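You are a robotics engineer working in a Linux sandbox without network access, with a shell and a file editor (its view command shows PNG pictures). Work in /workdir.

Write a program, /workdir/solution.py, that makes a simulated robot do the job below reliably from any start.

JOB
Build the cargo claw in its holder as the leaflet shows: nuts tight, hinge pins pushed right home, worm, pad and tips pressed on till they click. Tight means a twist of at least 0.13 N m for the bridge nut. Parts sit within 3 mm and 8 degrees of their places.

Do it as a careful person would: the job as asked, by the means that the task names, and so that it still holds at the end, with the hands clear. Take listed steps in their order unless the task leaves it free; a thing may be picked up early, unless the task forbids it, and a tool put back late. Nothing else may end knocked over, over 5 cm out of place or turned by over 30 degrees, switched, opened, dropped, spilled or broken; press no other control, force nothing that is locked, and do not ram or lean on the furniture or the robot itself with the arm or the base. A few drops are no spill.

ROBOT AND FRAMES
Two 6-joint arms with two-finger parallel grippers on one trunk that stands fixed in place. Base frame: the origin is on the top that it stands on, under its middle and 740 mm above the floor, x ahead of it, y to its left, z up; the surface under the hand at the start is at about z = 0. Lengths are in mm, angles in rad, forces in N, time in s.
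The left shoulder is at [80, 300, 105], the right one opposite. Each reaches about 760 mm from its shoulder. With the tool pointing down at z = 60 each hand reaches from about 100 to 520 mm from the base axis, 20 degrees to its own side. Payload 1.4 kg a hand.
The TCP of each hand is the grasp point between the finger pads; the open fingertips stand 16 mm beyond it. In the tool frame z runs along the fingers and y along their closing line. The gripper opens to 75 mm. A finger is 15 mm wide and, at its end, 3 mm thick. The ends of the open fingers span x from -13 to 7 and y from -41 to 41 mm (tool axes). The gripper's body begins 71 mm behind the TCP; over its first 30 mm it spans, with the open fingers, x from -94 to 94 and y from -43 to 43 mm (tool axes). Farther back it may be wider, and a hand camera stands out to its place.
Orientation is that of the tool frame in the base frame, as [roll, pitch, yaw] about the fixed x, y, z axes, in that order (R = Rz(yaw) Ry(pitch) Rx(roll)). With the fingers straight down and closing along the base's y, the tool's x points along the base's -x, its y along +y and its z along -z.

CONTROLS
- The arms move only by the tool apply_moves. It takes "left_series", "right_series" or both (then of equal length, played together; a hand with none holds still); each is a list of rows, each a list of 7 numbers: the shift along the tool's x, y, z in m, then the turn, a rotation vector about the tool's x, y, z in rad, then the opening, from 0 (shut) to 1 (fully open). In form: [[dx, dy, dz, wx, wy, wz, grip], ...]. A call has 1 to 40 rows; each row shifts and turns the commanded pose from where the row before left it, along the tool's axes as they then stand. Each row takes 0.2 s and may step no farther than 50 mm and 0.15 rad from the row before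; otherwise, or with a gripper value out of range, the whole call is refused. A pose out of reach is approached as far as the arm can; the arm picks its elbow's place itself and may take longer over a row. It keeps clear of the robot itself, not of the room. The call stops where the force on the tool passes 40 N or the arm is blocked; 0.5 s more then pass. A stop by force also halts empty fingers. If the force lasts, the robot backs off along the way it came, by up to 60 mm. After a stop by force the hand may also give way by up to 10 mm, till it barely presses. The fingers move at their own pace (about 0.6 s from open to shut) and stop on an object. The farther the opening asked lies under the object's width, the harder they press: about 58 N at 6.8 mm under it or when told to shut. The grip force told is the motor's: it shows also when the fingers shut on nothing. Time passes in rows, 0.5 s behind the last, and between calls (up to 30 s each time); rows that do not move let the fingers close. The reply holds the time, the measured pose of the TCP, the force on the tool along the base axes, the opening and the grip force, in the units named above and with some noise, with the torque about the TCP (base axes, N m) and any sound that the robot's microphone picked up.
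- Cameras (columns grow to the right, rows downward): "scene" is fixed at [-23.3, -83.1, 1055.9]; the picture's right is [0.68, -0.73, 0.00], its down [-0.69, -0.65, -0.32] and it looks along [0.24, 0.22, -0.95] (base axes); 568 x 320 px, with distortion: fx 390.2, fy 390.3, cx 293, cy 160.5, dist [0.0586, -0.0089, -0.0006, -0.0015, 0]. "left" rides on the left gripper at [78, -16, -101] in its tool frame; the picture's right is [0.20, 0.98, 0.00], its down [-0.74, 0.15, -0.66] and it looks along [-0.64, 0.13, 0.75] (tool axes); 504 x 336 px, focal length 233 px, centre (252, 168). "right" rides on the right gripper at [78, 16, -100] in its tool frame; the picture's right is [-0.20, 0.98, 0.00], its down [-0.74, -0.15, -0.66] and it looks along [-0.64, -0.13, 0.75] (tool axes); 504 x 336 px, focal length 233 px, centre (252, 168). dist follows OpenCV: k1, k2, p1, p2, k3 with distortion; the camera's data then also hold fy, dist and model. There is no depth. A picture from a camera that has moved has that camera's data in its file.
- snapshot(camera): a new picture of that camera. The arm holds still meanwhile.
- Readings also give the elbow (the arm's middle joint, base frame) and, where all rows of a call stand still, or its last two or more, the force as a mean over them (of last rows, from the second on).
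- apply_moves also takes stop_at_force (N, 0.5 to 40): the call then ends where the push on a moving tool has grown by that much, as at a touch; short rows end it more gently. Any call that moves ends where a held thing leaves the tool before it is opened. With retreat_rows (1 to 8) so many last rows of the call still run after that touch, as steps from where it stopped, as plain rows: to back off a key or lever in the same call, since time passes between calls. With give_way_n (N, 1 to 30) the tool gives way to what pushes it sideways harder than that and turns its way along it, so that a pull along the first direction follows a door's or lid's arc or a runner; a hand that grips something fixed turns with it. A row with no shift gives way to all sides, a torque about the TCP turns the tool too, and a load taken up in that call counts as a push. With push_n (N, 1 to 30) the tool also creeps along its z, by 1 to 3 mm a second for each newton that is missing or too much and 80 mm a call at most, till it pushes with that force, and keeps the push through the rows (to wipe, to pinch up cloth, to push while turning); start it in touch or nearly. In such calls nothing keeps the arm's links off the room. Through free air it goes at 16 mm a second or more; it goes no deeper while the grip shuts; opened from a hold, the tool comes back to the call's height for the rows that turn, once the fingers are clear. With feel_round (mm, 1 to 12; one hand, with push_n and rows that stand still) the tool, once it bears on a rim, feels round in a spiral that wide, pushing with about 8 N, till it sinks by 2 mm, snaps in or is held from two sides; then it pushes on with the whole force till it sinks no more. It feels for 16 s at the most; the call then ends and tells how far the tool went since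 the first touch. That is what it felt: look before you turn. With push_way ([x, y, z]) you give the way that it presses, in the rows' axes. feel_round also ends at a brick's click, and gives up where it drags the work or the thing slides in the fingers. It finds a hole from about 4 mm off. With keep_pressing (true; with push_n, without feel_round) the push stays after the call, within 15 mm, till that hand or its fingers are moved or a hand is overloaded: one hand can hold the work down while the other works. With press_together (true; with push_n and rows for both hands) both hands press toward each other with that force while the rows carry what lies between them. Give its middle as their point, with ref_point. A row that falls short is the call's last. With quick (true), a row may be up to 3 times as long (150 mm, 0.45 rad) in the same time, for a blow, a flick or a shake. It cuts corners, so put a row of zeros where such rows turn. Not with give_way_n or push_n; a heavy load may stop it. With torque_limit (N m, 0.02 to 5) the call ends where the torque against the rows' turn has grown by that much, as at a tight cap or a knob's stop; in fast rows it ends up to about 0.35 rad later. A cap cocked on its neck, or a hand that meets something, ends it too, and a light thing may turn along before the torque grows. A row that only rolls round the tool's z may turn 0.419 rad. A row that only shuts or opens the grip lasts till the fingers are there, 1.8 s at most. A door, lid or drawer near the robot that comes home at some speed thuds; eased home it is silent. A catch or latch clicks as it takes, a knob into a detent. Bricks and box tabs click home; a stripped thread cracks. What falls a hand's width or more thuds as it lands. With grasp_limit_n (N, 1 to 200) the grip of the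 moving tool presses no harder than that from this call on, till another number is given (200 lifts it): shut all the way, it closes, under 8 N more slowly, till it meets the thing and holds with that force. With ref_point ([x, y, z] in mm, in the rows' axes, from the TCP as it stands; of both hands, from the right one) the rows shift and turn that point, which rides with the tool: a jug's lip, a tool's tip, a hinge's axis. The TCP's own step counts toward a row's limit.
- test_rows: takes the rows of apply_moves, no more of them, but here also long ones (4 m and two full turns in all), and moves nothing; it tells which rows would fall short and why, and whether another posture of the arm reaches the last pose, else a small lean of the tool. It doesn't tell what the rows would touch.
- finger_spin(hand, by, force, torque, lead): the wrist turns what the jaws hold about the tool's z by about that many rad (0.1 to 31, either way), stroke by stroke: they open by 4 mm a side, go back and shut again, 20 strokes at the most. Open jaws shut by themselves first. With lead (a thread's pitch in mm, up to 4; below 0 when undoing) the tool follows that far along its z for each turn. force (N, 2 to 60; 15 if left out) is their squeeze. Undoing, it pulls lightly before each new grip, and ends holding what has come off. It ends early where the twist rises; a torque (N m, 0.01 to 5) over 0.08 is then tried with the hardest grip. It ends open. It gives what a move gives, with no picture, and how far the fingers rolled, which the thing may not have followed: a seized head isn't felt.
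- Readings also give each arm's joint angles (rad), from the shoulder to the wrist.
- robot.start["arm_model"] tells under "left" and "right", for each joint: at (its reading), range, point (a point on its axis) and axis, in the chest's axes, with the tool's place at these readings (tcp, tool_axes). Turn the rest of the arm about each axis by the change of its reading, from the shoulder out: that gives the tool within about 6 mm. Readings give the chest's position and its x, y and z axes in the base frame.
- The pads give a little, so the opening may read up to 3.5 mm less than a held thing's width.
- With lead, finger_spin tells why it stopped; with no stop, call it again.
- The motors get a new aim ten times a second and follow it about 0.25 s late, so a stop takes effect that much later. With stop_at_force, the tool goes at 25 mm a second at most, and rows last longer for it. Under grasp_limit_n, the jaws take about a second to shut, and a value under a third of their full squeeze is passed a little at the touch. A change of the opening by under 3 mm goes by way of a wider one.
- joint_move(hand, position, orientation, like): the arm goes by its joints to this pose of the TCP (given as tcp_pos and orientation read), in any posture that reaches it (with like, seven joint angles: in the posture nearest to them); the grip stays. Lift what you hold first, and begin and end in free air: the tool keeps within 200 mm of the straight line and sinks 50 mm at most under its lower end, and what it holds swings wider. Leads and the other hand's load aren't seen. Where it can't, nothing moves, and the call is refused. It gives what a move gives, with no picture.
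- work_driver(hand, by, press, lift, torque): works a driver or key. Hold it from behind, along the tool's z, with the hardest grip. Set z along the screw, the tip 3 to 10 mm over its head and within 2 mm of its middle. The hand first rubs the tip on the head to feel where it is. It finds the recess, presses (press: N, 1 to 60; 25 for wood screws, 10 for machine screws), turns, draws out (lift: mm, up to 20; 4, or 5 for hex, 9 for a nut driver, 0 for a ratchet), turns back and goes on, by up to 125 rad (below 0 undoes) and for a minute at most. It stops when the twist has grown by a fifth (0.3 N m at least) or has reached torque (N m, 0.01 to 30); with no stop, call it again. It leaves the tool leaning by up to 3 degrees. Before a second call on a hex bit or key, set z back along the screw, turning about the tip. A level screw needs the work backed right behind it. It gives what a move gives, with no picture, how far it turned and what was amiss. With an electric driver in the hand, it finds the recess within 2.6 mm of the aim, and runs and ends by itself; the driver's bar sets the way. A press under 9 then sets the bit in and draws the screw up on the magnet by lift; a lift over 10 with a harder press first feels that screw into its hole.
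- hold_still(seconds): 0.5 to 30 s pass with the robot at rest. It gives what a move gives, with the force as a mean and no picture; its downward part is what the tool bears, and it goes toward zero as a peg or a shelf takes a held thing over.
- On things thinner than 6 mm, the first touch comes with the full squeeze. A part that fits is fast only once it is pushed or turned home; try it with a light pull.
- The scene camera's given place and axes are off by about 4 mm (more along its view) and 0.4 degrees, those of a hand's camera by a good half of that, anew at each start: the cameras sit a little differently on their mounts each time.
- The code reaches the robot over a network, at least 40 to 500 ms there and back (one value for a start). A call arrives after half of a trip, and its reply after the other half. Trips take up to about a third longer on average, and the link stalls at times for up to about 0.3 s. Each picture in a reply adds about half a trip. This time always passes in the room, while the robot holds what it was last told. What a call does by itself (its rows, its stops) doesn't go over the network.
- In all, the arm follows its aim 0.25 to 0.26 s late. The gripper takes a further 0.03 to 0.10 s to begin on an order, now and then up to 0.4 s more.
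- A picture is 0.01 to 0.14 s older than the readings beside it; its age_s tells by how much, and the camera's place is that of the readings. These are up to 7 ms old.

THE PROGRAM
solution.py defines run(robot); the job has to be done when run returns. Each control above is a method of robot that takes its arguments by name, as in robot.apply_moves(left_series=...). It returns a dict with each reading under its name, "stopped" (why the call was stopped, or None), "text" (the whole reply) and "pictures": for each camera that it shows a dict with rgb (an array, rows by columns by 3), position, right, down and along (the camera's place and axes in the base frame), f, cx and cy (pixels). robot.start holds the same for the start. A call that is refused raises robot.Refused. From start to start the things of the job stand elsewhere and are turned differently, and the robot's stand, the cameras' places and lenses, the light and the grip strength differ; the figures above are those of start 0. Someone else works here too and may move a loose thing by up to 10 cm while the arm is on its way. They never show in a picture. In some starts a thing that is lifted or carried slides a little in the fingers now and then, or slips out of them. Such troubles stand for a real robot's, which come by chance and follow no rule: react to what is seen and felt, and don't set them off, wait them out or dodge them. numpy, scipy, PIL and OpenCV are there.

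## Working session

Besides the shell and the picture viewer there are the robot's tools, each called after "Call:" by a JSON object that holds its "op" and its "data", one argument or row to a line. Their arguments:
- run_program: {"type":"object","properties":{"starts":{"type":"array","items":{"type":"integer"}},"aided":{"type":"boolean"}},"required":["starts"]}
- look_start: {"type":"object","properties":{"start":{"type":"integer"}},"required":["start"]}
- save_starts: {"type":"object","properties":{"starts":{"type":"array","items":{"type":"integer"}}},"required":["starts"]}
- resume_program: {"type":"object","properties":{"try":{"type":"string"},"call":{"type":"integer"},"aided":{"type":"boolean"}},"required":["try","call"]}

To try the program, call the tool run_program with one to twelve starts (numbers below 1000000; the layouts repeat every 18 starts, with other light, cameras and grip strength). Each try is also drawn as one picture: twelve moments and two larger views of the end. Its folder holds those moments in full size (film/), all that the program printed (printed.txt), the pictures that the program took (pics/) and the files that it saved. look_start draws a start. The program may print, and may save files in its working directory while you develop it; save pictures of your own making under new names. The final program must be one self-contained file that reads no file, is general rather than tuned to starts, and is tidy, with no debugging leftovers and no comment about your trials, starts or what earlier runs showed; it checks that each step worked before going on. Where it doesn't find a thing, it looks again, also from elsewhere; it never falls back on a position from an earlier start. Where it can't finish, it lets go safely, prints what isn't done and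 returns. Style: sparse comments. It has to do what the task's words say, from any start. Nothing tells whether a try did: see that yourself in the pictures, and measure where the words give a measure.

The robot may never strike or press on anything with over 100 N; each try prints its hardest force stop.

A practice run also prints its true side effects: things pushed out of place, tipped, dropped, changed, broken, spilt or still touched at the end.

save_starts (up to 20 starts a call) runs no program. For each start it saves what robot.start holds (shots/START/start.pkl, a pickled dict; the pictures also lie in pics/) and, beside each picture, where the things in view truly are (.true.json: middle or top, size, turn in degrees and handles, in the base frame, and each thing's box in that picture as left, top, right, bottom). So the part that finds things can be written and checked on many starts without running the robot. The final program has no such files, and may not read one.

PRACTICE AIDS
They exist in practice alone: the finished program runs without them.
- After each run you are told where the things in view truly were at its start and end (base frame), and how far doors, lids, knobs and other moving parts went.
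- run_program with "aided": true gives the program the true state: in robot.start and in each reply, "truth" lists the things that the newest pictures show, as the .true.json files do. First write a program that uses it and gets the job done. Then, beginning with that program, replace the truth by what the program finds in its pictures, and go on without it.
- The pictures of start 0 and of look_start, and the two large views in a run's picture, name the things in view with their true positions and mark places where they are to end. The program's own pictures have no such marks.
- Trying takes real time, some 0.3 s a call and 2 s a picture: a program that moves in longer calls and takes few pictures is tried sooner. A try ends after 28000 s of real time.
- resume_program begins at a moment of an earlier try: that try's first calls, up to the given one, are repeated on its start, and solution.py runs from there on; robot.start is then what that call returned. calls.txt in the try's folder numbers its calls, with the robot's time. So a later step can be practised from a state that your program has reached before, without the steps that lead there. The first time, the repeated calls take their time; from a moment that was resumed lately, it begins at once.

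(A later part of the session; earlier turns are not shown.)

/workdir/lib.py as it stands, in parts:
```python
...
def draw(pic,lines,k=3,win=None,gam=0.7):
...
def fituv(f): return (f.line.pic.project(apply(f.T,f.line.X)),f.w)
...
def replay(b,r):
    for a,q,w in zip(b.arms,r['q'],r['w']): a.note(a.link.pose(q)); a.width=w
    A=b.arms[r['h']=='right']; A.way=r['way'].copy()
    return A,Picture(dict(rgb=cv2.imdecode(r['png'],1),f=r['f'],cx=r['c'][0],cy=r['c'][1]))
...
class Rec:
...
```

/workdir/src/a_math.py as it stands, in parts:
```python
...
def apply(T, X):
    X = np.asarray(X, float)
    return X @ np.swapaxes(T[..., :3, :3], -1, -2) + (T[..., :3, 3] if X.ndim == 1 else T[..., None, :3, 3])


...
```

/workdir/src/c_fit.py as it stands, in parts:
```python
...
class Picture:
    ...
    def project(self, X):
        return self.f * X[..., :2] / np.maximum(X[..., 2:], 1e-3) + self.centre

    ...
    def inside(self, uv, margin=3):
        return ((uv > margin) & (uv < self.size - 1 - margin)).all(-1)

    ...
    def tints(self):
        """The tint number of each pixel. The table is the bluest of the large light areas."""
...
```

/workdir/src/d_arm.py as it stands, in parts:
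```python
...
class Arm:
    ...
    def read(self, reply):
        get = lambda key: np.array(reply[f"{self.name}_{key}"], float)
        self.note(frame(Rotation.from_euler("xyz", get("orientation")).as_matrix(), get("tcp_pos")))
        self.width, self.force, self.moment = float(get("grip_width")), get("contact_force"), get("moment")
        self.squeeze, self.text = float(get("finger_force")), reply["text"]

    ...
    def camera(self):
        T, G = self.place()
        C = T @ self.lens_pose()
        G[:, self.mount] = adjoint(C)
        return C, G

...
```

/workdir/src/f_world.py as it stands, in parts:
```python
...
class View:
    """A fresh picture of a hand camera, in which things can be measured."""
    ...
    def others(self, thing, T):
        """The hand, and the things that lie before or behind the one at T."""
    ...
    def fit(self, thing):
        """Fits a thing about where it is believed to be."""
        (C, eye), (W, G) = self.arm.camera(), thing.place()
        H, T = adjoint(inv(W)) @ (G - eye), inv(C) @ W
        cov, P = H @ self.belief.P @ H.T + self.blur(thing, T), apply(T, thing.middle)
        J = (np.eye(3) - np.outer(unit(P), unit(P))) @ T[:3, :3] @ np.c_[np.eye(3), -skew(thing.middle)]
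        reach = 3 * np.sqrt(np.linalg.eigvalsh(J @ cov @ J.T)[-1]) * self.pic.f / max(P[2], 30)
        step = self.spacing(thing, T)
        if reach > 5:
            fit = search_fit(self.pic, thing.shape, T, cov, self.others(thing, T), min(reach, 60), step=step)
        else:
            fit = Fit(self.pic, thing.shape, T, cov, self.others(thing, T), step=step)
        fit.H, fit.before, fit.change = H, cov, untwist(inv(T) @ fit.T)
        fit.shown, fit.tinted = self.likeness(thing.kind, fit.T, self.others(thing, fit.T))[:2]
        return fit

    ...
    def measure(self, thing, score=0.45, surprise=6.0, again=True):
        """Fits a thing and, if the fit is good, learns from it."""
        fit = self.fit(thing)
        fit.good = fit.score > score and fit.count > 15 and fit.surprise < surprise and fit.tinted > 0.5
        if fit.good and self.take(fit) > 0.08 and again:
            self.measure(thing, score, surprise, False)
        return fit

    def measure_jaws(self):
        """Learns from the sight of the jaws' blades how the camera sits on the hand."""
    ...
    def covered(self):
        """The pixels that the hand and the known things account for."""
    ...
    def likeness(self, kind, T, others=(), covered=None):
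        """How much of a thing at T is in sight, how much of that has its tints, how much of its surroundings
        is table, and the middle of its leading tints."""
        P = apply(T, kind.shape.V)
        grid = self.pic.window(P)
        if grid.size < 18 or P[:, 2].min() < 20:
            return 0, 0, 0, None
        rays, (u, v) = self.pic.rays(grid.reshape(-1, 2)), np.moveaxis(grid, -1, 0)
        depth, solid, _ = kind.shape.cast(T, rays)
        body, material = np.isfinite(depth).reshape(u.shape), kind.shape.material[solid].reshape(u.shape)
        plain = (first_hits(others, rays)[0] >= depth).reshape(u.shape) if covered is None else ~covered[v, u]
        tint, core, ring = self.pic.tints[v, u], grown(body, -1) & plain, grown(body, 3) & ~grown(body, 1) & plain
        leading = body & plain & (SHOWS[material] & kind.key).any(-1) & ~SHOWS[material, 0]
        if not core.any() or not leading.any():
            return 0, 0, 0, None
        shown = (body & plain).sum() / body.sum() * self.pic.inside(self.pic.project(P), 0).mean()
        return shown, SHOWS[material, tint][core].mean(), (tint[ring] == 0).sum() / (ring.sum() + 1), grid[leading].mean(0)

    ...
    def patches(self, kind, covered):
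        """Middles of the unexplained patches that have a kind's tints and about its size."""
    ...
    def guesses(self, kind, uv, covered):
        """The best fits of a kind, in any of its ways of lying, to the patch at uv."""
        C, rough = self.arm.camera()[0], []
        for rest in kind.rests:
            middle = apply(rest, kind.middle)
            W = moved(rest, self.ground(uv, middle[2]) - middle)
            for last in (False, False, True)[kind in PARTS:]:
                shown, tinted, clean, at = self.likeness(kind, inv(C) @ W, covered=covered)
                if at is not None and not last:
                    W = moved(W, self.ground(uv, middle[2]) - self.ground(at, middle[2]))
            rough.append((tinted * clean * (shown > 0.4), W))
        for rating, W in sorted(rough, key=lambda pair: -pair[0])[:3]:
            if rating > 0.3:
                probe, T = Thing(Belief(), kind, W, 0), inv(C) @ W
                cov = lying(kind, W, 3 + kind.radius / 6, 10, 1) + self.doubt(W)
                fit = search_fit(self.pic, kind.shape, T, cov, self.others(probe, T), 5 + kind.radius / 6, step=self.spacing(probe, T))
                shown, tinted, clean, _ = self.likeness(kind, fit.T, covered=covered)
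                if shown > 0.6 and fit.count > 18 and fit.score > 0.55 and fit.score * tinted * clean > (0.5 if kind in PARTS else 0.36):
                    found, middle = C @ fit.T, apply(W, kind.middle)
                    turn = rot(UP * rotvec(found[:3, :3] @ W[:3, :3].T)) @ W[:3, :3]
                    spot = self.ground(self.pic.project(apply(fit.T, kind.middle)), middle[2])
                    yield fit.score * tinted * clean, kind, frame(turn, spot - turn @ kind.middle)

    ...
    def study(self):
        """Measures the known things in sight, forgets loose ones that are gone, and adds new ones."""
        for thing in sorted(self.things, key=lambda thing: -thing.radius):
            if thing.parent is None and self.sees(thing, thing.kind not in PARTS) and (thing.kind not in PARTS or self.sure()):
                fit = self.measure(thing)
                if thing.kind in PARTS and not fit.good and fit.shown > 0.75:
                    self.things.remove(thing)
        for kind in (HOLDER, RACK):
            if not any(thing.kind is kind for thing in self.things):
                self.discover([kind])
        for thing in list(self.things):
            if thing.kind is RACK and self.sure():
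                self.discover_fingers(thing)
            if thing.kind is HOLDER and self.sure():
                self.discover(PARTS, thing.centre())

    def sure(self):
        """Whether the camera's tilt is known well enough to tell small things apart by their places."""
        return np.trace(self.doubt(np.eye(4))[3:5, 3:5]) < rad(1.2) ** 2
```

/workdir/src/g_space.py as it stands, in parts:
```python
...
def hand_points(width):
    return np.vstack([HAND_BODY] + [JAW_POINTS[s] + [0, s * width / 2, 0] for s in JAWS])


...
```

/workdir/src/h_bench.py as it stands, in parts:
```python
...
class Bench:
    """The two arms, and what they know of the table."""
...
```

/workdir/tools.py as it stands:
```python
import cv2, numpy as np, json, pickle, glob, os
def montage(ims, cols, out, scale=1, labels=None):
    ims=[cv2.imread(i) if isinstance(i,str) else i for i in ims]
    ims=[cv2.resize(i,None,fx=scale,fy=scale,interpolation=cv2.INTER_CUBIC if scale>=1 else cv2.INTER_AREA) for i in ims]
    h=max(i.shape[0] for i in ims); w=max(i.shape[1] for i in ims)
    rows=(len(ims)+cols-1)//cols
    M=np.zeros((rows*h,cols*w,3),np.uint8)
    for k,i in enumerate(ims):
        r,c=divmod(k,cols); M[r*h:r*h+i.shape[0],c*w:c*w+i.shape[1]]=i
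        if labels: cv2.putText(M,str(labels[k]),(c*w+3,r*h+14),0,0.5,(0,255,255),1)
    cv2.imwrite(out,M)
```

Call:
{"op": "run_program", "data": {
  "starts": [0,1,3,8,11,13],
  "aided": true
}}

```text
start 0: the program ran to its end; ended at 117 s after 64 calls; force stops 0; side effects: none; picture: runs/010_start0/film.png
truly, at the start (base frame, mm): claw servo middle [158.0, 52.0, 22.0], turned -138.0 degrees; bronze bush middle [269.0, 33.0, 5.0], turned -163.0 degrees; bearing bridge middle [124.0, -173.0, 9.0], turned 23.0 degrees; toothed finger middle [389.0, 438.0, 61.0], turned -13.0 degrees; hinge pin middle [220.0, 476.0, 6.0], turned -69.0 degrees; toothed finger middle [376.0, 381.0, 61.0], turned -13.0 degrees; toothed finger middle [362.0, 325.0, 61.0], turned -13.0 degrees; hinge pin middle [229.0, 324.0, 6.0], turned -104.0 degrees; toothed finger middle [349.0, 268.0, 61.0], turned -13.0 degrees; hinge pin middle [140.0, 211.0, 6.0], turned -85.0 degrees; worm gear middle [206.0, -102.0, 16.0], turned 67.0 degrees; bridge nut middle [265.0, -74.0, 7.0], turned 100.0 degrees; bridge nut middle [323.0, -150.0, 7.0], turned -178.0 degrees; palm pad middle [247.0, -314.0, 8.0], turned -115.0 degrees; rubber tip middle [284.0, -24.0, 10.0], turned 68.0 degrees; rubber tip middle [324.0, -55.0, 10.0], turned 103.0 degrees
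truly, at the end (base frame, mm): claw servo middle [158.0, 52.0, 22.0], turned -138.0 degrees; bronze bush middle [269.0, 33.0, 5.0], turned -163.0 degrees; bearing bridge middle [124.0, -173.0, 9.0], turned 23.0 degrees; toothed finger middle [389.0, 438.0, 61.0], turned -13.0 degrees; hinge pin middle [220.0, 476.0, 6.0], turned -69.0 degrees; toothed finger middle [376.0, 381.0, 61.0], turned -13.0 degrees; hinge pin middle [153.0, 364.0, 6.0], turned -63.0 degrees; toothed finger middle [362.0, 325.0, 61.0], turned -13.0 degrees; hinge pin middle [229.0, 324.0, 6.0], turned -104.0 degrees; toothed finger middle [349.0, 268.0, 61.0], turned -13.0 degrees; hinge pin middle [140.0, 211.0, 6.0], turned -85.0 degrees; worm gear middle [206.0, -102.0, 16.0], turned 67.0 degrees; bridge nut middle [265.0, -74.0, 7.0], turned 100.0 degrees; bridge nut middle [323.0, -150.0, 7.0], turned -178.0 degrees; palm pad middle [247.0, -314.0, 8.0], turned -115.0 degrees; rubber tip middle [284.0, -24.0, 10.0], turned 68.0 degrees

start 1: the program crashed; ended at 70 s after 43 calls; force stops 0; side effects: none; picture: runs/010_start1/film.png
truly, at the start (base frame, mm): claw servo middle [103.0, -516.0, 22.0], turned 142.0 degrees; bronze bush middle [173.0, -606.0, 5.0], turned -163.0 degrees; bearing bridge middle [298.0, -531.0, 9.0], turned -170.0 degrees; toothed finger middle [413.0, -63.0, 61.0], turned -24.0 degrees; hinge pin middle [146.0, -108.0, 6.0], turned -80.0 degrees; toothed finger middle [389.0, -115.0, 61.0], turned -24.0 degrees; hinge pin middle [220.0, -102.0, 6.0], turned -67.0 degrees; toothed finger middle [366.0, -168.0, 61.0], turned -24.0 degrees; hinge pin middle [152.0, -178.0, 6.0], turned -110.0 degrees; toothed finger middle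 [342.0, -221.0, 61.0], turned -24.0 degrees; hinge pin middle [216.0, -179.0, 6.0], turned -98.0 degrees; worm gear middle [384.0, -634.0, 16.0], turned -25.0 degrees; bridge nut middle [207.0, -559.0, 7.0], turned -142.0 degrees; bridge nut middle [236.0, -632.0, 7.0], turned 121.0 degrees; palm pad middle [340.0, -729.0, 8.0], turned 49.0 degrees; rubber tip middle [396.0, -566.0, 10.0], turned 16.0 degrees
truly, at the end (base frame, mm): bearing bridge middle [298.0, -531.0, 9.0], turned -170.0 degrees; toothed finger middle [413.0, -63.0, 61.0], turned -24.0 degrees; hinge pin middle [146.0, -108.0, 6.0], turned -80.0 degrees; toothed finger middle [389.0, -115.0, 61.0], turned -24.0 degrees; hinge pin middle [220.0, -102.0, 6.0], turned -67.0 degrees; toothed finger middle [366.0, -168.0, 61.0], turned -24.0 degrees; hinge pin middle [152.0, -178.0, 6.0], turned -110.0 degrees; hinge pin middle [216.0, -179.0, 6.0], turned -98.0 degrees; bridge nut middle [236.0, -632.0, 7.0], turned 121.0 degrees; palm pad middle [340.0, -729.0, 8.0], turned 49.0 degrees; rubber tip middle [526.0, -679.0, 10.0], turned -145.0 degrees; screw-on aerial middle [356.0, 228.0, 40.0], turned -90.0 degrees; flight board middle [321.0, 308.0, 7.0], turned -90.0 degrees; video transmitter middle [408.0, 358.0, 18.0], turned -90.0 degrees; aerial foot middle [356.0, 228.0, 9.0], turned -90.0 degrees; nose camera middle [378.0, 453.0, 18.0], turned -90.0 degrees
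Traceback (most recent call last):
  File "solution.py", line 9, in run
    log('END',robot.clock,len(RECORD),time.process_time(),[a.name for a in b.hands],b.ends,{k.name:len(b.all(k)) for k in PARTS if len(b.all(k))!=k.count},truth_error(b,[t for r in RECORD for t in r['truth'] or []]))
                                                                           ^^^^^^^
AttributeError: 'Bench' object has no attribute 'hands'. Did you mean: 'ends'?

start 3: the program ran to its end; ended at 282 s after 121 calls; force stops 0; side effects: none; picture: runs/010_start3/film.png
truly, at the start (base frame, mm): claw servo middle [183.0, -152.0, 22.0], turned 108.0 degrees; bronze bush middle [264.0, -450.0, 5.0], turned -176.0 degrees; bearing bridge middle [283.0, -217.0, 9.0], turned 10.0 degrees; toothed finger middle [374.0, 298.0, 61.0], turned -15.0 degrees; hinge pin middle [207.0, 347.0, 6.0], turned -106.0 degrees; toothed finger middle [359.0, 241.0, 61.0], turned -15.0 degrees; hinge pin middle [115.0, 147.0, 6.0], turned -65.0 degrees; toothed finger middle [344.0, 185.0, 61.0], turned -15.0 degrees; toothed finger middle [329.0, 129.0, 61.0], turned -15.0 degrees; worm gear middle [86.0, -47.0, 16.0], turned 110.0 degrees; bridge nut middle [293.0, -287.0, 7.0], turned -124.0 degrees; bridge nut middle [182.0, -250.0, 7.0], turned -162.0 degrees; palm pad middle [252.0, -322.0, 8.0], turned 14.0 degrees; rubber tip middle [404.0, -119.0, 10.0], turned 143.0 degrees; rubber tip middle [344.0, -228.0, 10.0], turned 89.0 degrees; rubber tip middle [368.0, -349.0, 10.0], turned 158.0 degrees
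truly, at the end (base frame, mm): claw servo middle [183.0, -152.0, 22.0], turned 108.0 degrees; bronze bush middle [264.0, -450.0, 5.0], turned -176.0 degrees; bearing bridge middle [283.0, -217.0, 9.0], turned 10.0 degrees; toothed finger middle [374.0, 298.0, 61.0], turned -15.0 degrees; hinge pin middle [207.0, 347.0, 6.0], turned -106.0 degrees; toothed finger middle [359.0, 241.0, 61.0], turned -15.0 degrees; hinge pin middle [115.0, 147.0, 6.0], turned -65.0 degrees; toothed finger middle [344.0, 185.0, 61.0], turned -15.0 degrees; worm gear middle [86.0, -47.0, 16.0], turned 110.0 degrees; bridge nut middle [293.0, -287.0, 7.0], turned -124.0 degrees; bridge nut middle [182.0, -250.0, 7.0], turned -162.0 degrees; palm pad middle [252.0, -322.0, 8.0], turned 14.0 degrees; rubber tip middle [344.0, -228.0, 10.0], turned 89.0 degrees; rubber tip middle [368.0, -349.0, 10.0], turned 158.0 degrees; rubber tip middle [517.0, -294.0, 10.0], turned -100.0 degrees; finger rest middle [352.0, 213.0, 13.0], turned -105.0 degrees

start 8: the program ran to its end; ended at 138 s after 80 calls; force stops 0; side effects: none; picture: runs/010_start8/film.png
truly, at the start (base frame, mm): claw servo middle [230.0, -77.0, 22.0], turned -151.0 degrees; bronze bush middle [96.0, -149.0, 5.0], turned 85.0 degrees; bearing bridge middle [48.0, -118.0, 9.0], turned -161.0 degrees; toothed finger middle [370.0, 434.0, 61.0], turned 31.0 degrees; hinge pin middle [180.0, 429.0, 6.0], turned -101.0 degrees; toothed finger middle [399.0, 384.0, 61.0], turned 31.0 degrees; hinge pin middle [145.0, 281.0, 6.0], turned -90.0 degrees; toothed finger middle [429.0, 334.0, 61.0], turned 31.0 degrees; hinge pin middle [163.0, 234.0, 6.0], turned -82.0 degrees; toothed finger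 middle [459.0, 284.0, 61.0], turned 31.0 degrees; worm gear middle [448.0, 162.0, 16.0], turned -29.0 degrees; bridge nut middle [243.0, -157.0, 7.0], turned -171.0 degrees; bridge nut middle [288.0, -200.0, 7.0], turned -24.0 degrees; palm pad middle [428.0, -262.0, 8.0], turned 163.0 degrees; rubber tip middle [462.0, 12.0, 10.0], turned 19.0 degrees; rubber tip middle [370.0, -225.0, 10.0], turned 69.0 degrees
truly, at the end (base frame, mm): claw servo middle [230.0, -77.0, 22.0], turned -151.0 degrees; bronze bush middle [96.0, -149.0, 5.0], turned 85.0 degrees; bearing bridge middle [48.0, -118.0, 9.0], turned -161.0 degrees; toothed finger middle [370.0, 434.0, 61.0], turned 31.0 degrees; hinge pin middle [180.0, 429.0, 6.0], turned -101.0 degrees; toothed finger middle [399.0, 384.0, 61.0], turned 31.0 degrees; hinge pin middle [145.0, 281.0, 6.0], turned -90.0 degrees; toothed finger middle [429.0, 334.0, 61.0], turned 31.0 degrees; hinge pin middle [163.0, 234.0, 6.0], turned -82.0 degrees; toothed finger middle [459.0, 284.0, 61.0], turned 31.0 degrees; hinge pin middle [162.0, 191.0, 6.0], turned -68.0 degrees; bridge nut middle [288.0, -200.0, 7.0], turned -24.0 degrees; finger rest middle [415.0, 359.0, 13.0], turned -59.0 degrees

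start 11: the program ran to its end; ended at 211 s after 103 calls; force stops 0; side effects: none; picture: runs/010_start11/film.png
truly, at the start (base frame, mm): claw servo middle [177.0, -167.0, 22.0], turned -22.0 degrees; bronze bush middle [350.0, -332.0, 5.0], turned 104.0 degrees; bearing bridge middle [408.0, -507.0, 9.0], turned -60.0 degrees; toothed finger middle [380.0, 271.0, 61.0], turned 0.0 degrees; toothed finger middle [380.0, 213.0, 61.0], turned 0.0 degrees; hinge pin middle [111.0, 140.0, 6.0], turned -110.0 degrees; toothed finger middle [379.0, 155.0, 61.0], turned 0.0 degrees; toothed finger middle [379.0, 97.0, 61.0], turned 0.0 degrees; hinge pin middle [167.0, 50.0, 6.0], turned -75.0 degrees; worm gear middle [547.0, -475.0, 16.0], turned 116.0 degrees; bridge nut middle [329.0, -182.0, 7.0], turned -69.0 degrees; bridge nut middle [313.0, -281.0, 7.0], turned -44.0 degrees; palm pad middle [422.0, -303.0, 8.0], turned 86.0 degrees; rubber tip middle [413.0, -219.0, 10.0], turned -156.0 degrees; rubber tip middle [258.0, -277.0, 10.0], turned -37.0 degrees; rubber tip middle [388.0, -365.0, 10.0], turned -105.0 degrees
truly, at the end (base frame, mm): claw servo middle [177.0, -167.0, 22.0], turned -22.0 degrees; bronze bush middle [350.0, -332.0, 5.0], turned 104.0 degrees; bearing bridge middle [408.0, -507.0, 9.0], turned -60.0 degrees; toothed finger middle [380.0, 271.0, 61.0], turned 0.0 degrees; toothed finger middle [380.0, 213.0, 61.0], turned 0.0 degrees; hinge pin middle [111.0, 140.0, 6.0], turned -110.0 degrees; hinge pin middle [167.0, 50.0, 6.0], turned -75.0 degrees; worm gear middle [547.0, -475.0, 16.0], turned 116.0 degrees; bridge nut middle [329.0, -182.0, 7.0], turned -69.0 degrees; bridge nut middle [313.0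, -281.0, 7.0], turned -44.0 degrees; palm pad middle [422.0, -303.0, 8.0], turned 86.0 degrees; rubber tip middle [413.0, -219.0, 10.0], turned -156.0 degrees; rubber tip middle [258.0, -277.0, 10.0], turned -37.0 degrees; rubber tip middle [388.0, -365.0, 10.0], turned -105.0 degrees; rubber tip middle [358.0, -407.0, 10.0], turned -75.0 degrees; screw-on aerial middle [356.0, 528.0, 40.0], turned -90.0 degrees

start 13: the program ran to its end; ended at 120 s after 69 calls; force stops 0; side effects: none; picture: runs/010_start13/film.png
truly, at the start (base frame, mm): claw servo middle [201.0, 70.0, 22.0], turned -67.0 degrees; bronze bush middle [232.0, -80.0, 5.0], turned 39.0 degrees; bearing bridge middle [578.0, -188.0, 9.0], turned -73.0 degrees; toothed finger middle [393.0, 413.0, 61.0], turned -17.0 degrees; hinge pin middle [238.0, 329.0, 6.0], turned -69.0 degrees; toothed finger middle [376.0, 358.0, 61.0], turned -17.0 degrees; hinge pin middle [342.0, 165.0, 6.0], turned -89.0 degrees; toothed finger middle [360.0, 302.0, 61.0], turned -17.0 degrees; hinge pin middle [177.0, 218.0, 6.0], turned -114.0 degrees; toothed finger middle [343.0, 246.0, 61.0], turned -17.0 degrees; hinge pin middle [148.0, 133.0, 6.0], turned -68.0 degrees; worm gear middle [425.0, -110.0, 16.0], turned 105.0 degrees; bridge nut middle [374.0, -226.0, 7.0], turned 172.0 degrees; bridge nut middle [249.0, -264.0, 7.0], turned -144.0 degrees; palm pad middle [327.0, -219.0, 8.0], turned -85.0 degrees; rubber tip middle [489.0, -83.0, 10.0], turned -27.0 degrees
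truly, at the end (base frame, mm): claw servo middle [201.0, 70.0, 22.0], turned -67.0 degrees; bronze bush middle [232.0, -80.0, 5.0], turned 39.0 degrees; bearing bridge middle [578.0, -188.0, 9.0], turned -73.0 degrees; toothed finger middle [393.0, 413.0, 61.0], turned -17.0 degrees; hinge pin middle [238.0, 329.0, 6.0], turned -69.0 degrees; toothed finger middle [376.0, 358.0, 61.0], turned -17.0 degrees; hinge pin middle [342.0, 165.0, 6.0], turned -89.0 degrees; toothed finger middle [360.0, 302.0, 61.0], turned -17.0 degrees; hinge pin middle [177.0, 218.0, 6.0], turned -114.0 degrees; toothed finger middle [343.0, 246.0, 61.0], turned -17.0 degrees; hinge pin middle [148.0, 133.0, 6.0], turned -68.0 degrees; worm gear middle [425.0, -110.0, 16.0], turned 105.0 degrees; bridge nut middle [374.0, -226.0, 7.0], turned 172.0 degrees; bridge nut middle [249.0, -264.0, 7.0], turned -144.0 degrees; palm pad middle [327.0, -219.0, 8.0], turned -85.0 degrees; rubber tip middle [489.0, -83.0, 10.0], turned -27.0 degrees
```

```bash
cd /workdir; for s in 0 1 3 8 11 13; do echo "== $s"; grep -v travel runs/010_start$s/log.txt | cut -c1-330 | sed "s/'//g" | tail -n 14; done
```

```text
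== 0
search [315. 285.   0.] True 0.538 [np.float64(-475.0), np.float64(575.0)] [bridge, bush, holder, pin, pin, pin, servo, tip, tip, worm]
search [385. 125.   0.] True 0.497 [np.float64(-475.0), np.float64(575.0)] [bridge, bush, holder, pin, pin, pin, servo, tip, tip, worm]
search [ 335. -115.    0.] True 0.476 [np.float64(-475.0), np.float64(575.0)] [bridge, bush, holder, nut, nut, pin, pin, pin, servo, tip, tip, tip, tip, worm]
search [245. 125.   0.] True 0.468 [np.float64(-475.0), np.float64(575.0)] [bridge, bush, holder, nut, nut, pin, pin, pin, tip, tip, tip, tip, worm]
search [265. 405.   0.] True 0.425 [np.float64(-475.0), np.float64(785.0)] [bridge, bush, finger, holder, nut, nut, pin, pin, pin, rack, tip, tip, tip, tip, worm]
search [385.  55.   0.] True 0.416 [np.float64(-475.0), np.float64(785.0)] [bridge, bush, finger, holder, nut, nut, pin, pin, pin, rack, servo, tip, tip, tip, tip, worm]
search [385. 195.   0.] True 0.413 [np.float64(-475.0), np.float64(785.0)] [bridge, bush, finger, holder, nut, nut, pin, pin, pin, rack, servo, tip, tip, tip, tip, worm]
search [245. 195.   0.] True 0.389 [np.float64(-475.0), np.float64(785.0)] [bridge, bush, finger, finger, finger, finger, holder, nut, nut, pin, pin, pin, rack, servo, tip, tip, tip, tip, worm]
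search [245.  55.   0.] True 0.376 [np.float64(-475.0), np.float64(785.0)] [bridge, bush, finger, finger, finger, finger, holder, nut, nut, pin, pin, pin, rack, servo, tip, tip, tip, tip, worm]
search [285.  -5.   0.] True 0.316 [np.float64(-475.0), np.float64(785.0)] [bridge, bush, finger, finger, finger, finger, holder, nut, nut, pin, pin, pin, rack, tip, tip, tip, tip, worm]
search [165. 465.   0.] True 0.273 [np.float64(-475.0), np.float64(835.0)] [bridge, bush, finger, finger, finger, finger, holder, nut, nut, pin, pin, pin, pin, rack, tip, tip, tip, tip, worm]
search [ 285. -315.    0.] True 0.252 [np.float64(-485.0), np.float64(835.0)] [bridge, bush, finger, finger, finger, finger, holder, nut, nut, pad, pin, pin, pin, pin, rack, tip, tip, tip, tip, worm]
search [345. -45.   0.] True 0.219 [np.float64(-485.0), np.float64(835.0)] [bridge, bush, finger, finger, finger, finger, holder, nut, nut, pad, pin, pin, pin, pin, rack, servo, tip, tip, tip, tip, worm]
END 116.5 29 14.272534286 [] [np.float64(-485.0), np.float64(835.0)] {} holder@[325 134]/-0 tip@[ 326 -218]/35 rack@[371 355]/166 pin e5 y-0 pad e4 y0
== 1
search [ 285. -255.    0.] True 0.508 [np.float64(-722.8289904754913), np.float64(535.0)] [finger, finger, finger, finger, holder, pin, rack, tip]
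Traceback (most recent call last):
  File "solution.py", line 7, in run
    b.wake(); b.survey()
              ~~~~~~~~^^
  File "/workdir/src/h_bench.py", line 146, in survey
    view = self.look_at(self.holder.centre(), distance, [arm], sights)
  File "/workdir/src/h_bench.py", line 115, in look_at
    legs = self.terrain(arm).route(arm, goal, self.load_points(arm, max(arm.width, opening or 0)), self.rng)
  File "/workdir/src/g_space.py", line 62, in route
    raise Setback("there is no free way")
lib.Setback: there is no free way
 [[], []]
== 3
search [ 365. -325.    0.] True 0.079 [np.float64(-635.0), np.float64(855.0)] [bridge, bush, holder, nut, nut, pad, pin, pin, pin, pin, servo, tip, tip, tip, tip, worm]
search [585. 515.   0.] True 0.070 [np.float64(-635.0), np.float64(855.0)] [bridge, bush, holder, nut, nut, pad, pin, pin, pin, pin, servo, tip, tip, tip, tip, worm]
search [ 495. -285.    0.] True 0.039 [np.float64(-635.0), np.float64(855.0)] [bridge, bush, holder, nut, nut, pad, pin, pin, pin, pin, servo, tip, tip, tip, tip, worm]
search [ 15. 445.   0.] True 0.037 [np.float64(-635.0), np.float64(855.0)] [bridge, bush, holder, nut, nut, pad, pin, pin, pin, pin, servo, tip, tip, tip, tip, worm]
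search [ 275. -435.    0.] True 0.035 [np.float64(-635.0), np.float64(855.0)] [bridge, bush, holder, nut, nut, pad, pin, pin, pin, pin, servo, tip, tip, tip, tip, worm]
search [545. 575.   0.] True 0.035 [np.float64(-635.0), np.float64(855.0)] [bridge, bush, holder, nut, nut, pad, pin, pin, pin, pin, servo, tip, tip, tip, tip, worm]
search [355. 315.   0.] True 0.034 [np.float64(-635.0), np.float64(855.0)] [bridge, bush, finger, finger, finger, holder, nut, nut, pad, pin, pin, pin, pin, rack, servo, tip, tip, tip, tip, worm]
search [ 485. -565.    0.] True 0.027 [np.float64(-635.0), np.float64(855.0)] [bridge, bush, finger, finger, finger, holder, nut, nut, pad, pin, pin, pin, pin, rack, servo, tip, tip, tip, tip, worm]
search [285. 645.   0.] True 0.025 [np.float64(-635.0), np.float64(895.0)] [bridge, bush, finger, finger, finger, holder, nut, nut, pad, pin, pin, pin, pin, rack, servo, tip, tip, tip, tip, worm]
search [635. 325.   0.] True 0.014 [np.float64(-635.0), np.float64(895.0)] [bridge, bush, finger, finger, finger, holder, nut, nut, pad, pin, pin, pin, pin, rack, servo, tip, tip, tip, tip, worm]
search [   5. -185.    0.] True 0.010 [np.float64(-635.0), np.float64(895.0)] [bridge, bush, finger, finger, finger, holder, nut, nut, pad, pin, pin, pin, pin, rack, servo, tip, tip, tip, tip, worm]
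search [275. 555.   0.] True 0.007 [np.float64(-635.0), np.float64(905.0)] [bridge, bush, finger, finger, finger, holder, nut, nut, pad, pin, pin, pin, pin, rack, servo, tip, tip, tip, tip, worm]
search [635. 395.   0.] True 0.006 [np.float64(-635.0), np.float64(905.0)] [bridge, bush, finger, finger, finger, holder, nut, nut, pad, pin, pin, pin, pin, rack, servo, tip, tip, tip, tip, worm]
END 282.1 48 21.721951367 [] [np.float64(-635.0), np.float64(905.0)] {finger: 3} holder@[275 -17]/-0 rack@[351 214]/165
== 8
search [275. 175.   0.] True 0.511 [np.float64(-485.0), np.float64(595.0)] [bridge, bush, finger, finger, finger, finger, holder, pin, pin, rack, tip, tip, worm]
search [405. 365.   0.] True 0.480 [np.float64(-485.0), np.float64(785.0)] [bridge, bush, finger, finger, finger, finger, holder, pin, pin, pin, rack, tip, tip, worm]
search [275.  95.   0.] True 0.464 [np.float64(-485.0), np.float64(785.0)] [bridge, bush, finger, finger, finger, finger, holder, pin, pin, pin, rack, tip, tip, worm]
search [405. 275.   0.] True 0.436 [np.float64(-485.0), np.float64(785.0)] [bridge, bush, finger, finger, finger, finger, holder, pin, pin, pin, rack, tip, tip, worm]
search [415.  85.   0.] True 0.425 [np.float64(-485.0), np.float64(785.0)] [bridge, bush, finger, finger, finger, finger, holder, pin, pin, pin, rack, tip, tip, worm]
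search [ 385. -165.    0.] True 0.420 [np.float64(-485.0), np.float64(785.0)] [bridge, bush, finger, finger, finger, finger, holder, nut, nut, pad, pin, pin, pin, rack, tip, tip, tip, tip, worm]
search [335. 395.   0.] True 0.411 [np.float64(-485.0), np.float64(785.0)] [bridge, bush, finger, finger, finger, finger, holder, nut, nut, pad, pin, pin, pin, rack, tip, tip, tip, tip, worm]
search [465. 235.   0.] True 0.346 [np.float64(-485.0), np.float64(785.0)] [bridge, bush, finger, finger, finger, finger, holder, nut, nut, pad, pin, pin, pin, rack, tip, tip, tip, tip, worm]
search [285. 475.   0.] True 0.325 [np.float64(-485.0), np.float64(825.0)] [bridge, bush, finger, finger, finger, finger, holder, nut, nut, pad, pin, pin, pin, rack, tip, tip, tip, tip, worm]
search [465. 315.   0.] True 0.316 [np.float64(-485.0), np.float64(825.0)] [bridge, bush, finger, finger, finger, finger, holder, nut, nut, pad, pin, pin, pin, rack, tip, tip, tip, tip, worm]
search [415.  15.   0.] True 0.315 [np.float64(-485.0), np.float64(825.0)] [bridge, bush, finger, finger, finger, finger, holder, nut, nut, pad, pin, pin, pin, rack, servo, tip, tip, tip, tip, worm]
search [475. 165.   0.] True 0.293 [np.float64(-485.0), np.float64(825.0)] [bridge, bush, finger, finger, finger, finger, holder, nut, nut, pad, pin, pin, pin, rack, servo, tip, tip, tip, tip, worm]
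search [145. 515.   0.] True 0.246 [np.float64(-485.0), np.float64(825.0)] [bridge, bush, finger, finger, finger, finger, holder, nut, nut, pad, pin, pin, pin, pin, rack, servo, tip, tip, tip, tip, worm]
END 136.9 36 15.690350555 [right, left] [np.float64(-485.0), np.float64(825.0)] {} rack@[422 359]/30 finger e5 y1 finger e6 y1 finger e7 y1 finger e7 y1 holder@[329 133]/-1 pin e4 y0 worm e5 y0 pin e4 y0 pad e6 y0 tip e5 y2 tip e5 y1 pin e6 y-1
== 11
search [525. 495.   0.] True 0.131 [np.float64(-695.0), np.float64(735.0)] [bridge, bush, finger, finger, finger, finger, holder, nut, nut, pad, pin, pin, pin, rack, servo, tip, tip, tip, tip, worm]
search [385. 215.   0.] True 0.131 [np.float64(-695.0), np.float64(735.0)] [bridge, bush, finger, finger, finger, finger, holder, nut, nut, pad, pin, pin, pin, rack, servo, tip, tip, tip, tip, worm]
search [ 375. -405.    0.] True 0.123 [np.float64(-695.0), np.float64(735.0)] [bridge, bush, finger, finger, finger, finger, holder, nut, nut, pad, pin, pin, pin, rack, servo, tip, tip, tip, tip, worm]
search [ 95. 485.   0.] True 0.105 [np.float64(-695.0), np.float64(835.0)] [bridge, bush, finger, finger, finger, finger, holder, nut, nut, pad, pin, pin, pin, rack, servo, tip, tip, tip, tip, worm]
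search [ 415. -475.    0.] True 0.081 [np.float64(-695.0), np.float64(835.0)] [bridge, bush, finger, finger, finger, finger, holder, nut, nut, pad, pin, pin, pin, rack, servo, tip, tip, tip, tip, worm]
search [  35. -455.    0.] True 0.069 [np.float64(-695.0), np.float64(835.0)] [bridge, bush, finger, finger, finger, finger, holder, nut, nut, pad, pin, pin, pin, rack, tip, tip, tip, tip, worm]
search [545. 415.   0.] True 0.066 [np.float64(-695.0), np.float64(835.0)] [bridge, bush, finger, finger, finger, finger, holder, nut, nut, pad, pin, pin, pin, rack, tip, tip, tip, tip, worm]
search [ 75. 125.   0.] True 0.062 [np.float64(-695.0), np.float64(835.0)] [bridge, bush, finger, finger, finger, finger, holder, nut, nut, pad, pin, pin, pin, rack, tip, tip, tip, tip, worm]
search [ 365. -525.    0.] True 0.055 [np.float64(-695.0), np.float64(835.0)] [bridge, bush, finger, finger, finger, finger, holder, nut, nut, pad, pin, pin, pin, rack, tip, tip, tip, tip, worm]
search [ 25. 465.   0.] True 0.048 [np.float64(-695.0), np.float64(835.0)] [bridge, bush, finger, finger, finger, finger, holder, nut, nut, pad, pin, pin, pin, rack, tip, tip, tip, tip, worm]
search [ 525. -475.    0.] True 0.038 [np.float64(-695.0), np.float64(835.0)] [bridge, bush, finger, finger, finger, finger, holder, nut, nut, pad, pin, pin, pin, rack, tip, tip, tip, tip, worm]
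search [ 355. -605.    0.] True 0.019 [np.float64(-695.0), np.float64(835.0)] [bridge, bush, finger, finger, finger, finger, holder, nut, nut, pad, pin, pin, pin, rack, tip, tip, tip, tip, worm]
search [475. 615.   0.] True 0.008 [np.float64(-695.0), np.float64(845.0)] [bridge, bush, finger, finger, finger, finger, holder, nut, nut, pad, pin, pin, pin, rack, tip, tip, tip, tip, worm]
END 210.4 43 18.931396315 [] [np.float64(-695.0), np.float64(845.0)] {servo: 0, pin: 3} holder@[324 -66]/0 pin e5 y-1 rack@[379 186]/-0 pin e5 y-0
== 13
search [325. 285.   0.] True 0.430 [-430, np.float64(565.0)] [bridge, bush, holder, nut, pad, pin, pin, pin, pin, servo, tip, tip, tip, tip, worm]
search [405. -45.   0.] True 0.401 [-430, np.float64(565.0)] [bridge, bush, holder, nut, pad, pin, pin, pin, pin, servo, tip, tip, tip, tip, worm]
search [ 315. -305.    0.] True 0.353 [np.float64(-535.0), np.float64(565.0)] [bridge, bush, holder, nut, nut, pad, pin, pin, pin, pin, servo, tip, tip, tip, tip, worm]
search [245. -75.   0.] True 0.308 [np.float64(-535.0), np.float64(565.0)] [bridge, bush, holder, nut, nut, pad, pin, pin, pin, pin, servo, tip, tip, tip, tip, worm]
search [275. 415.   0.] True 0.304 [np.float64(-535.0), np.float64(795.0)] [bridge, bush, finger, holder, nut, nut, pad, pin, pin, pin, pin, rack, servo, tip, tip, tip, tip, worm]
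search [ 405. -115.    0.] True 0.289 [np.float64(-535.0), np.float64(795.0)] [bridge, bush, finger, holder, nut, nut, pad, pin, pin, pin, pin, rack, servo, tip, tip, tip, tip, worm]
search [155. 485.   0.] True 0.217 [np.float64(-535.0), np.float64(835.0)] [bridge, bush, finger, holder, nut, nut, pad, pin, pin, pin, pin, rack, servo, tip, tip, tip, tip, worm]
search [475. -75.   0.] True 0.215 [np.float64(-535.0), np.float64(835.0)] [bridge, bush, finger, holder, nut, nut, pad, pin, pin, pin, pin, rack, servo, tip, tip, tip, tip, worm]
search [ 455. -165.    0.] True 0.188 [np.float64(-535.0), np.float64(835.0)] [bridge, bush, finger, holder, nut, nut, pad, pin, pin, pin, pin, rack, servo, tip, tip, tip, tip, worm]
search [ 155. -475.    0.] True 0.176 [np.float64(-585.0), np.float64(835.0)] [bridge, bush, finger, holder, nut, nut, pad, pin, pin, pin, pin, rack, servo, tip, tip, tip, tip, worm]
search [ 535. -505.    0.] True 0.142 [np.float64(-585.0), np.float64(835.0)] [bridge, bush, finger, holder, nut, nut, pad, pin, pin, pin, pin, rack, servo, tip, tip, tip, tip, worm]
search [ 345. -205.    0.] True 0.141 [np.float64(-585.0), np.float64(835.0)] [bridge, bush, finger, holder, nut, nut, pad, pin, pin, pin, pin, rack, servo, tip, tip, tip, tip, worm]
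search [205. 205.   0.] True 0.134 [np.float64(-585.0), np.float64(835.0)] [bridge, bush, finger, finger, finger, finger, holder, nut, nut, pad, pin, pin, pin, pin, rack, servo, tip, tip, tip, tip, worm]
END 119.7 31 14.714143629 [] [np.float64(-585.0), np.float64(835.0)] {} holder@[325  33]/0 tip@[ 318 -110]/51 tip@[ 520 -238]/53 tip@[ 438 -175]/7 rack@[368 332]/164
```

```bash
cd /workdir && cat > t5.py <<'E'
from lib import *
d=sys.argv[1]; R=Rec(d); b=Bench(R); ims=[]
old=View.measure
def m(v,th,*a,**k):
    f=old(v,th,*a,**k)
    if not f.good and f.shown>0.5 and th in b.things:
        print(i,v.arm.name,th.kind.name,'score %.2f n %d sur %.1f shown %.2f tint %.2f dist %.0f'%(f.score,f.count,f.surprise,f.shown,f.tinted,norm(f.T[:3,3])))
        c=v.pic.project(apply(f.T,th.middle)); r=max(30,th.radius*233/apply(f.T,th.middle)[2]*1.3)
        ims.append(draw(v.pic,[fituv(f)],150/r,(c[0]-r,c[1]-r,2*r,2*r))[:298,:298])
    return f
View.measure=m
for i,r in enumerate(R.rec):
    A,pic=replay(b,r); v=View(A,b.things,pic)
    if r['tag']=='wake': v.measure_jaws()
    else: v.study()
print(sorted(t.kind.name for t in b.things))
if ims:
    while len(ims)%5: ims.append(0*ims[0])
    cv2.imwrite('v/a.png',np.vstack([np.hstack(ims[k:k+5]) for k in range(0,len(ims),5)][:3]))
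E
python t5.py runs/010_start0; cp v/a.png v/b.png; python t5.py runs/010_start11; python - <<'E'
from lib import *
print(len(hand_points(10)),len(HAND_BODY),{k.name:len(k.grips) for k in PARTS})
E
```

```text
19 left servo score 0.69 n 280 sur 2.8 shown 0.97 tint 0.25 dist 312
25 left servo score 0.75 n 288 sur 1.7 shown 1.00 tint 0.34 dist 336
['bridge', 'bush', 'finger', 'finger', 'finger', 'finger', 'holder', 'nut', 'nut', 'pad', 'pin', 'pin', 'pin', 'pin', 'rack', 'servo', 'tip', 'tip', 'tip', 'tip', 'worm']
14 right pin score 0.67 n 98 sur 1.8 shown 1.00 tint 0.02 dist 331
15 right servo score 0.66 n 266 sur 2.4 shown 1.00 tint 0.50 dist 356
17 right pin score 0.68 n 96 sur 1.7 shown 1.00 tint 0.05 dist 337
18 right pin score 0.65 n 105 sur 1.9 shown 1.00 tint 0.00 dist 304
20 right servo score 0.74 n 225 sur 3.0 shown 1.00 tint 0.24 dist 324
26 left pin score 0.68 n 99 sur 3.1 shown 1.00 tint 0.00 dist 325
35 right servo score 0.36 n 180 sur 1.5 shown 0.93 tint 0.68 dist 409
['bridge', 'bush', 'finger', 'finger', 'finger', 'finger', 'holder', 'nut', 'nut', 'pad', 'pin', 'pin', 'pin', 'rack', 'tip', 'tip', 'tip', 'tip', 'worm']
2282 778 {'servo': 112, 'worm': 28, 'bush': 14, 'bridge': 14, 'nut': 14, 'pad': 14, 'finger': 168, 'pin': 84, 'tip': 14}
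```

View /workdir/v/b.png

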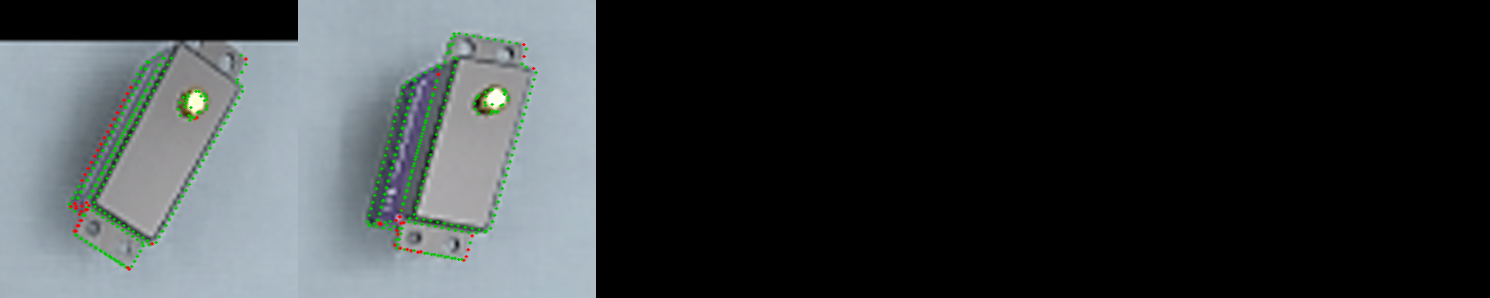

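View /workdir/v/a.png

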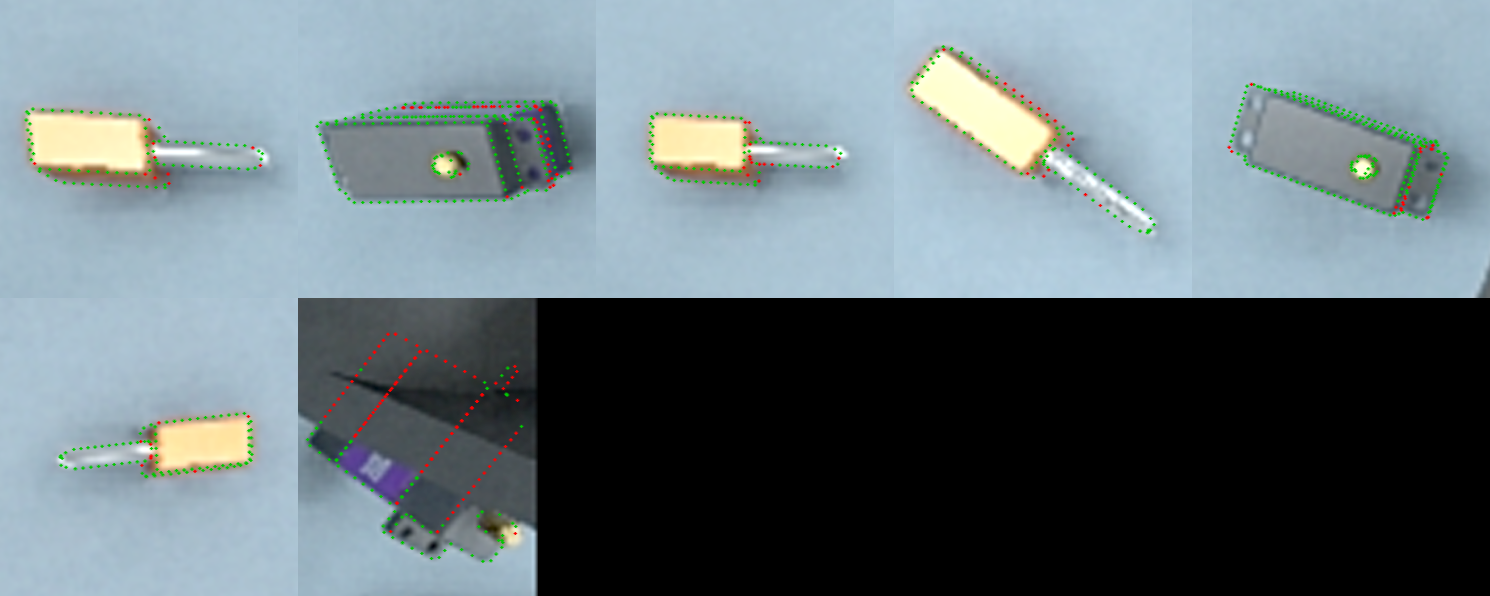

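```bash
cd /workdir && python - <<'E'
import re
p='src/f_world.py'; s=open(p).read()
s=s.replace("fit.shown, fit.tinted = self.likeness(thing.kind, fit.T, self.others(thing, fit.T))[:2]","fit.shown, fit.tinted, _, _, fit.bare = self.likeness(thing.kind, fit.T, self.others(thing, fit.T))")
s=s.replace("""        fit.good = fit.score > score and fit.count > 15 and fit.surprise < surprise and fit.tinted > 0.5
""","""        alike = fit.tinted > 0.5 or (fit.score > 0.55 and fit.bare < 0.35)
        fit.good = alike and fit.score > score and fit.count > 15 and fit.surprise < surprise
""")
s=s.replace("""is table, and the middle of its leading tints.\"\"\"""","""is table, the middle of its leading tints, and how much of its place is table.\"\"\"""")
s=s.replace("return 0, 0, 0, None","return 0, 0, 0, None, 0")
s=s.replace("return shown, SHOWS[material, tint][core].mean(), (tint[ring] == 0).sum() / (ring.sum() + 1), grid[leading].mean(0)","clean, bare = (tint[ring] == 0).sum() / (ring.sum() + 1), (tint[core] == 0).mean()\n        return shown, SHOWS[material, tint][core].mean(), clean, grid[leading].mean(0), bare")
s=s.replace("shown, tinted, clean, at = self.likeness(kind, inv(C) @ W, covered=covered)","shown, tinted, clean, at, _ = self.likeness(kind, inv(C) @ W, covered=covered)")
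s=s.replace("shown, tinted, clean, _ = self.likeness(kind, fit.T, covered=covered)","shown, tinted, clean = self.likeness(kind, fit.T, covered=covered)[:3]")
s=s.replace("if thing.kind in PARTS and not fit.good and fit.shown > 0.75:","if thing.kind in PARTS and not fit.good and fit.shown > 0.75 and fit.bare > 0.5:")
open(p,'w').write(s)
E
cat > t6.py <<'E'
from lib import *
d=sys.argv[1]; R=Rec(d); b=Bench(R); ims=[]
TR=[t for r in R.rec for t in r['truth'] or [] if t['name']=='finger rest']
c=np.array(TR[0]['centre']) if TR else None
for i,r in enumerate(R.rec):
    A,pic=replay(b,r); v=View(A,b.things,pic)
    if r['tag']=='wake': v.measure_jaws(); continue
    v.study()
    P=apply(inv(A.camera()[0]),c); 
    if P[2]>0 and pic.inside(pic.project(P)):
        print(i,A.name,norm(P).round(),v.sure(),[t.kind.name for t in b.things if t.kind in (RACK,FINGER)],len(list(v.patches(RACK,v.covered()))))
        im=draw(pic,[],1); cv2.putText(im,str(i),(5,20),0,0.7,(0,0,255),2); ims.append(im)
while len(ims)%3: ims.append(0*ims[0])
cv2.imwrite('v/a.png',np.vstack([np.hstack(ims[k:k+3]) for k in range(0,len(ims),3)][:3]))
E
python t6.py runs/010_start3
```

```text
Traceback (most recent call last):
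  File "/workdir/t6.py", line 9, in <module>
    P=apply(inv(A.camera()[0]),c);
  File "/workdir/src/a_math.py", line 75, in apply
    return X @ np.swapaxes(T[..., :3, :3], -1, -2) + (T[..., :3, 3] if X.ndim == 1 else T[..., None, :3, 3])
           ~~^~~~~~~~~~~~~~~~~~~~~~~~~~~~~~~~~~~~~
ValueError: matmul: Input operand 0 does not have enough dimensions (has 0, gufunc core with signature (n?,k),(k,m?)->(n?,m?) requires 1)
```

View /workdir/v/a.png

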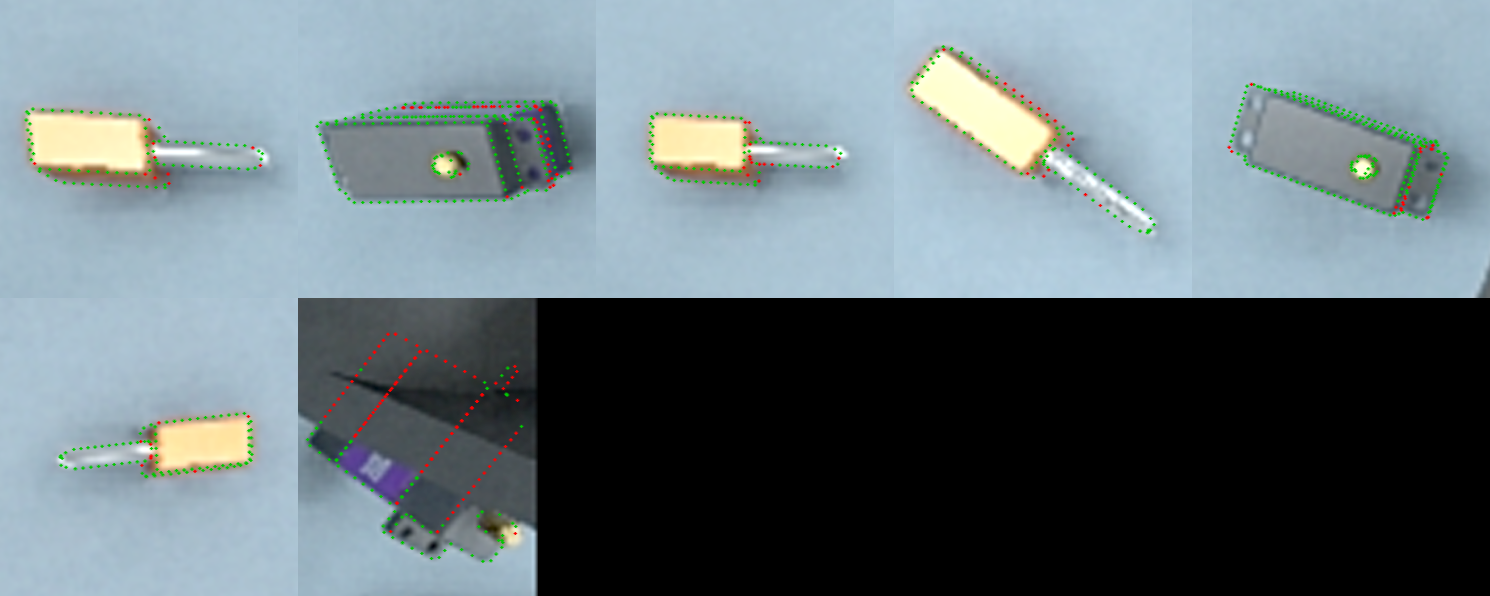

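```bash
cd /workdir && sed -i "s/^c=np.array(TR.*/c=np.array([352,213,13.])/" t6.py && python t6.py runs/010_start3
```

```text
8 left 354.0 True [] 0
9 left 391.0 True [] 0
10 left 348.0 True [] 1
11 left 432.0 True [] 0
12 left 375.0 True [] 0
13 left 415.0 True [] 0
14 left 419.0 True [] 0
15 left 338.0 True [] 0
16 left 294.0 True [] 2
18 left 375.0 True [] 0
41 left 325.0 True ['rack', 'finger', 'finger', 'finger'] 0
44 left 398.0 True ['rack', 'finger', 'finger', 'finger'] 0
```

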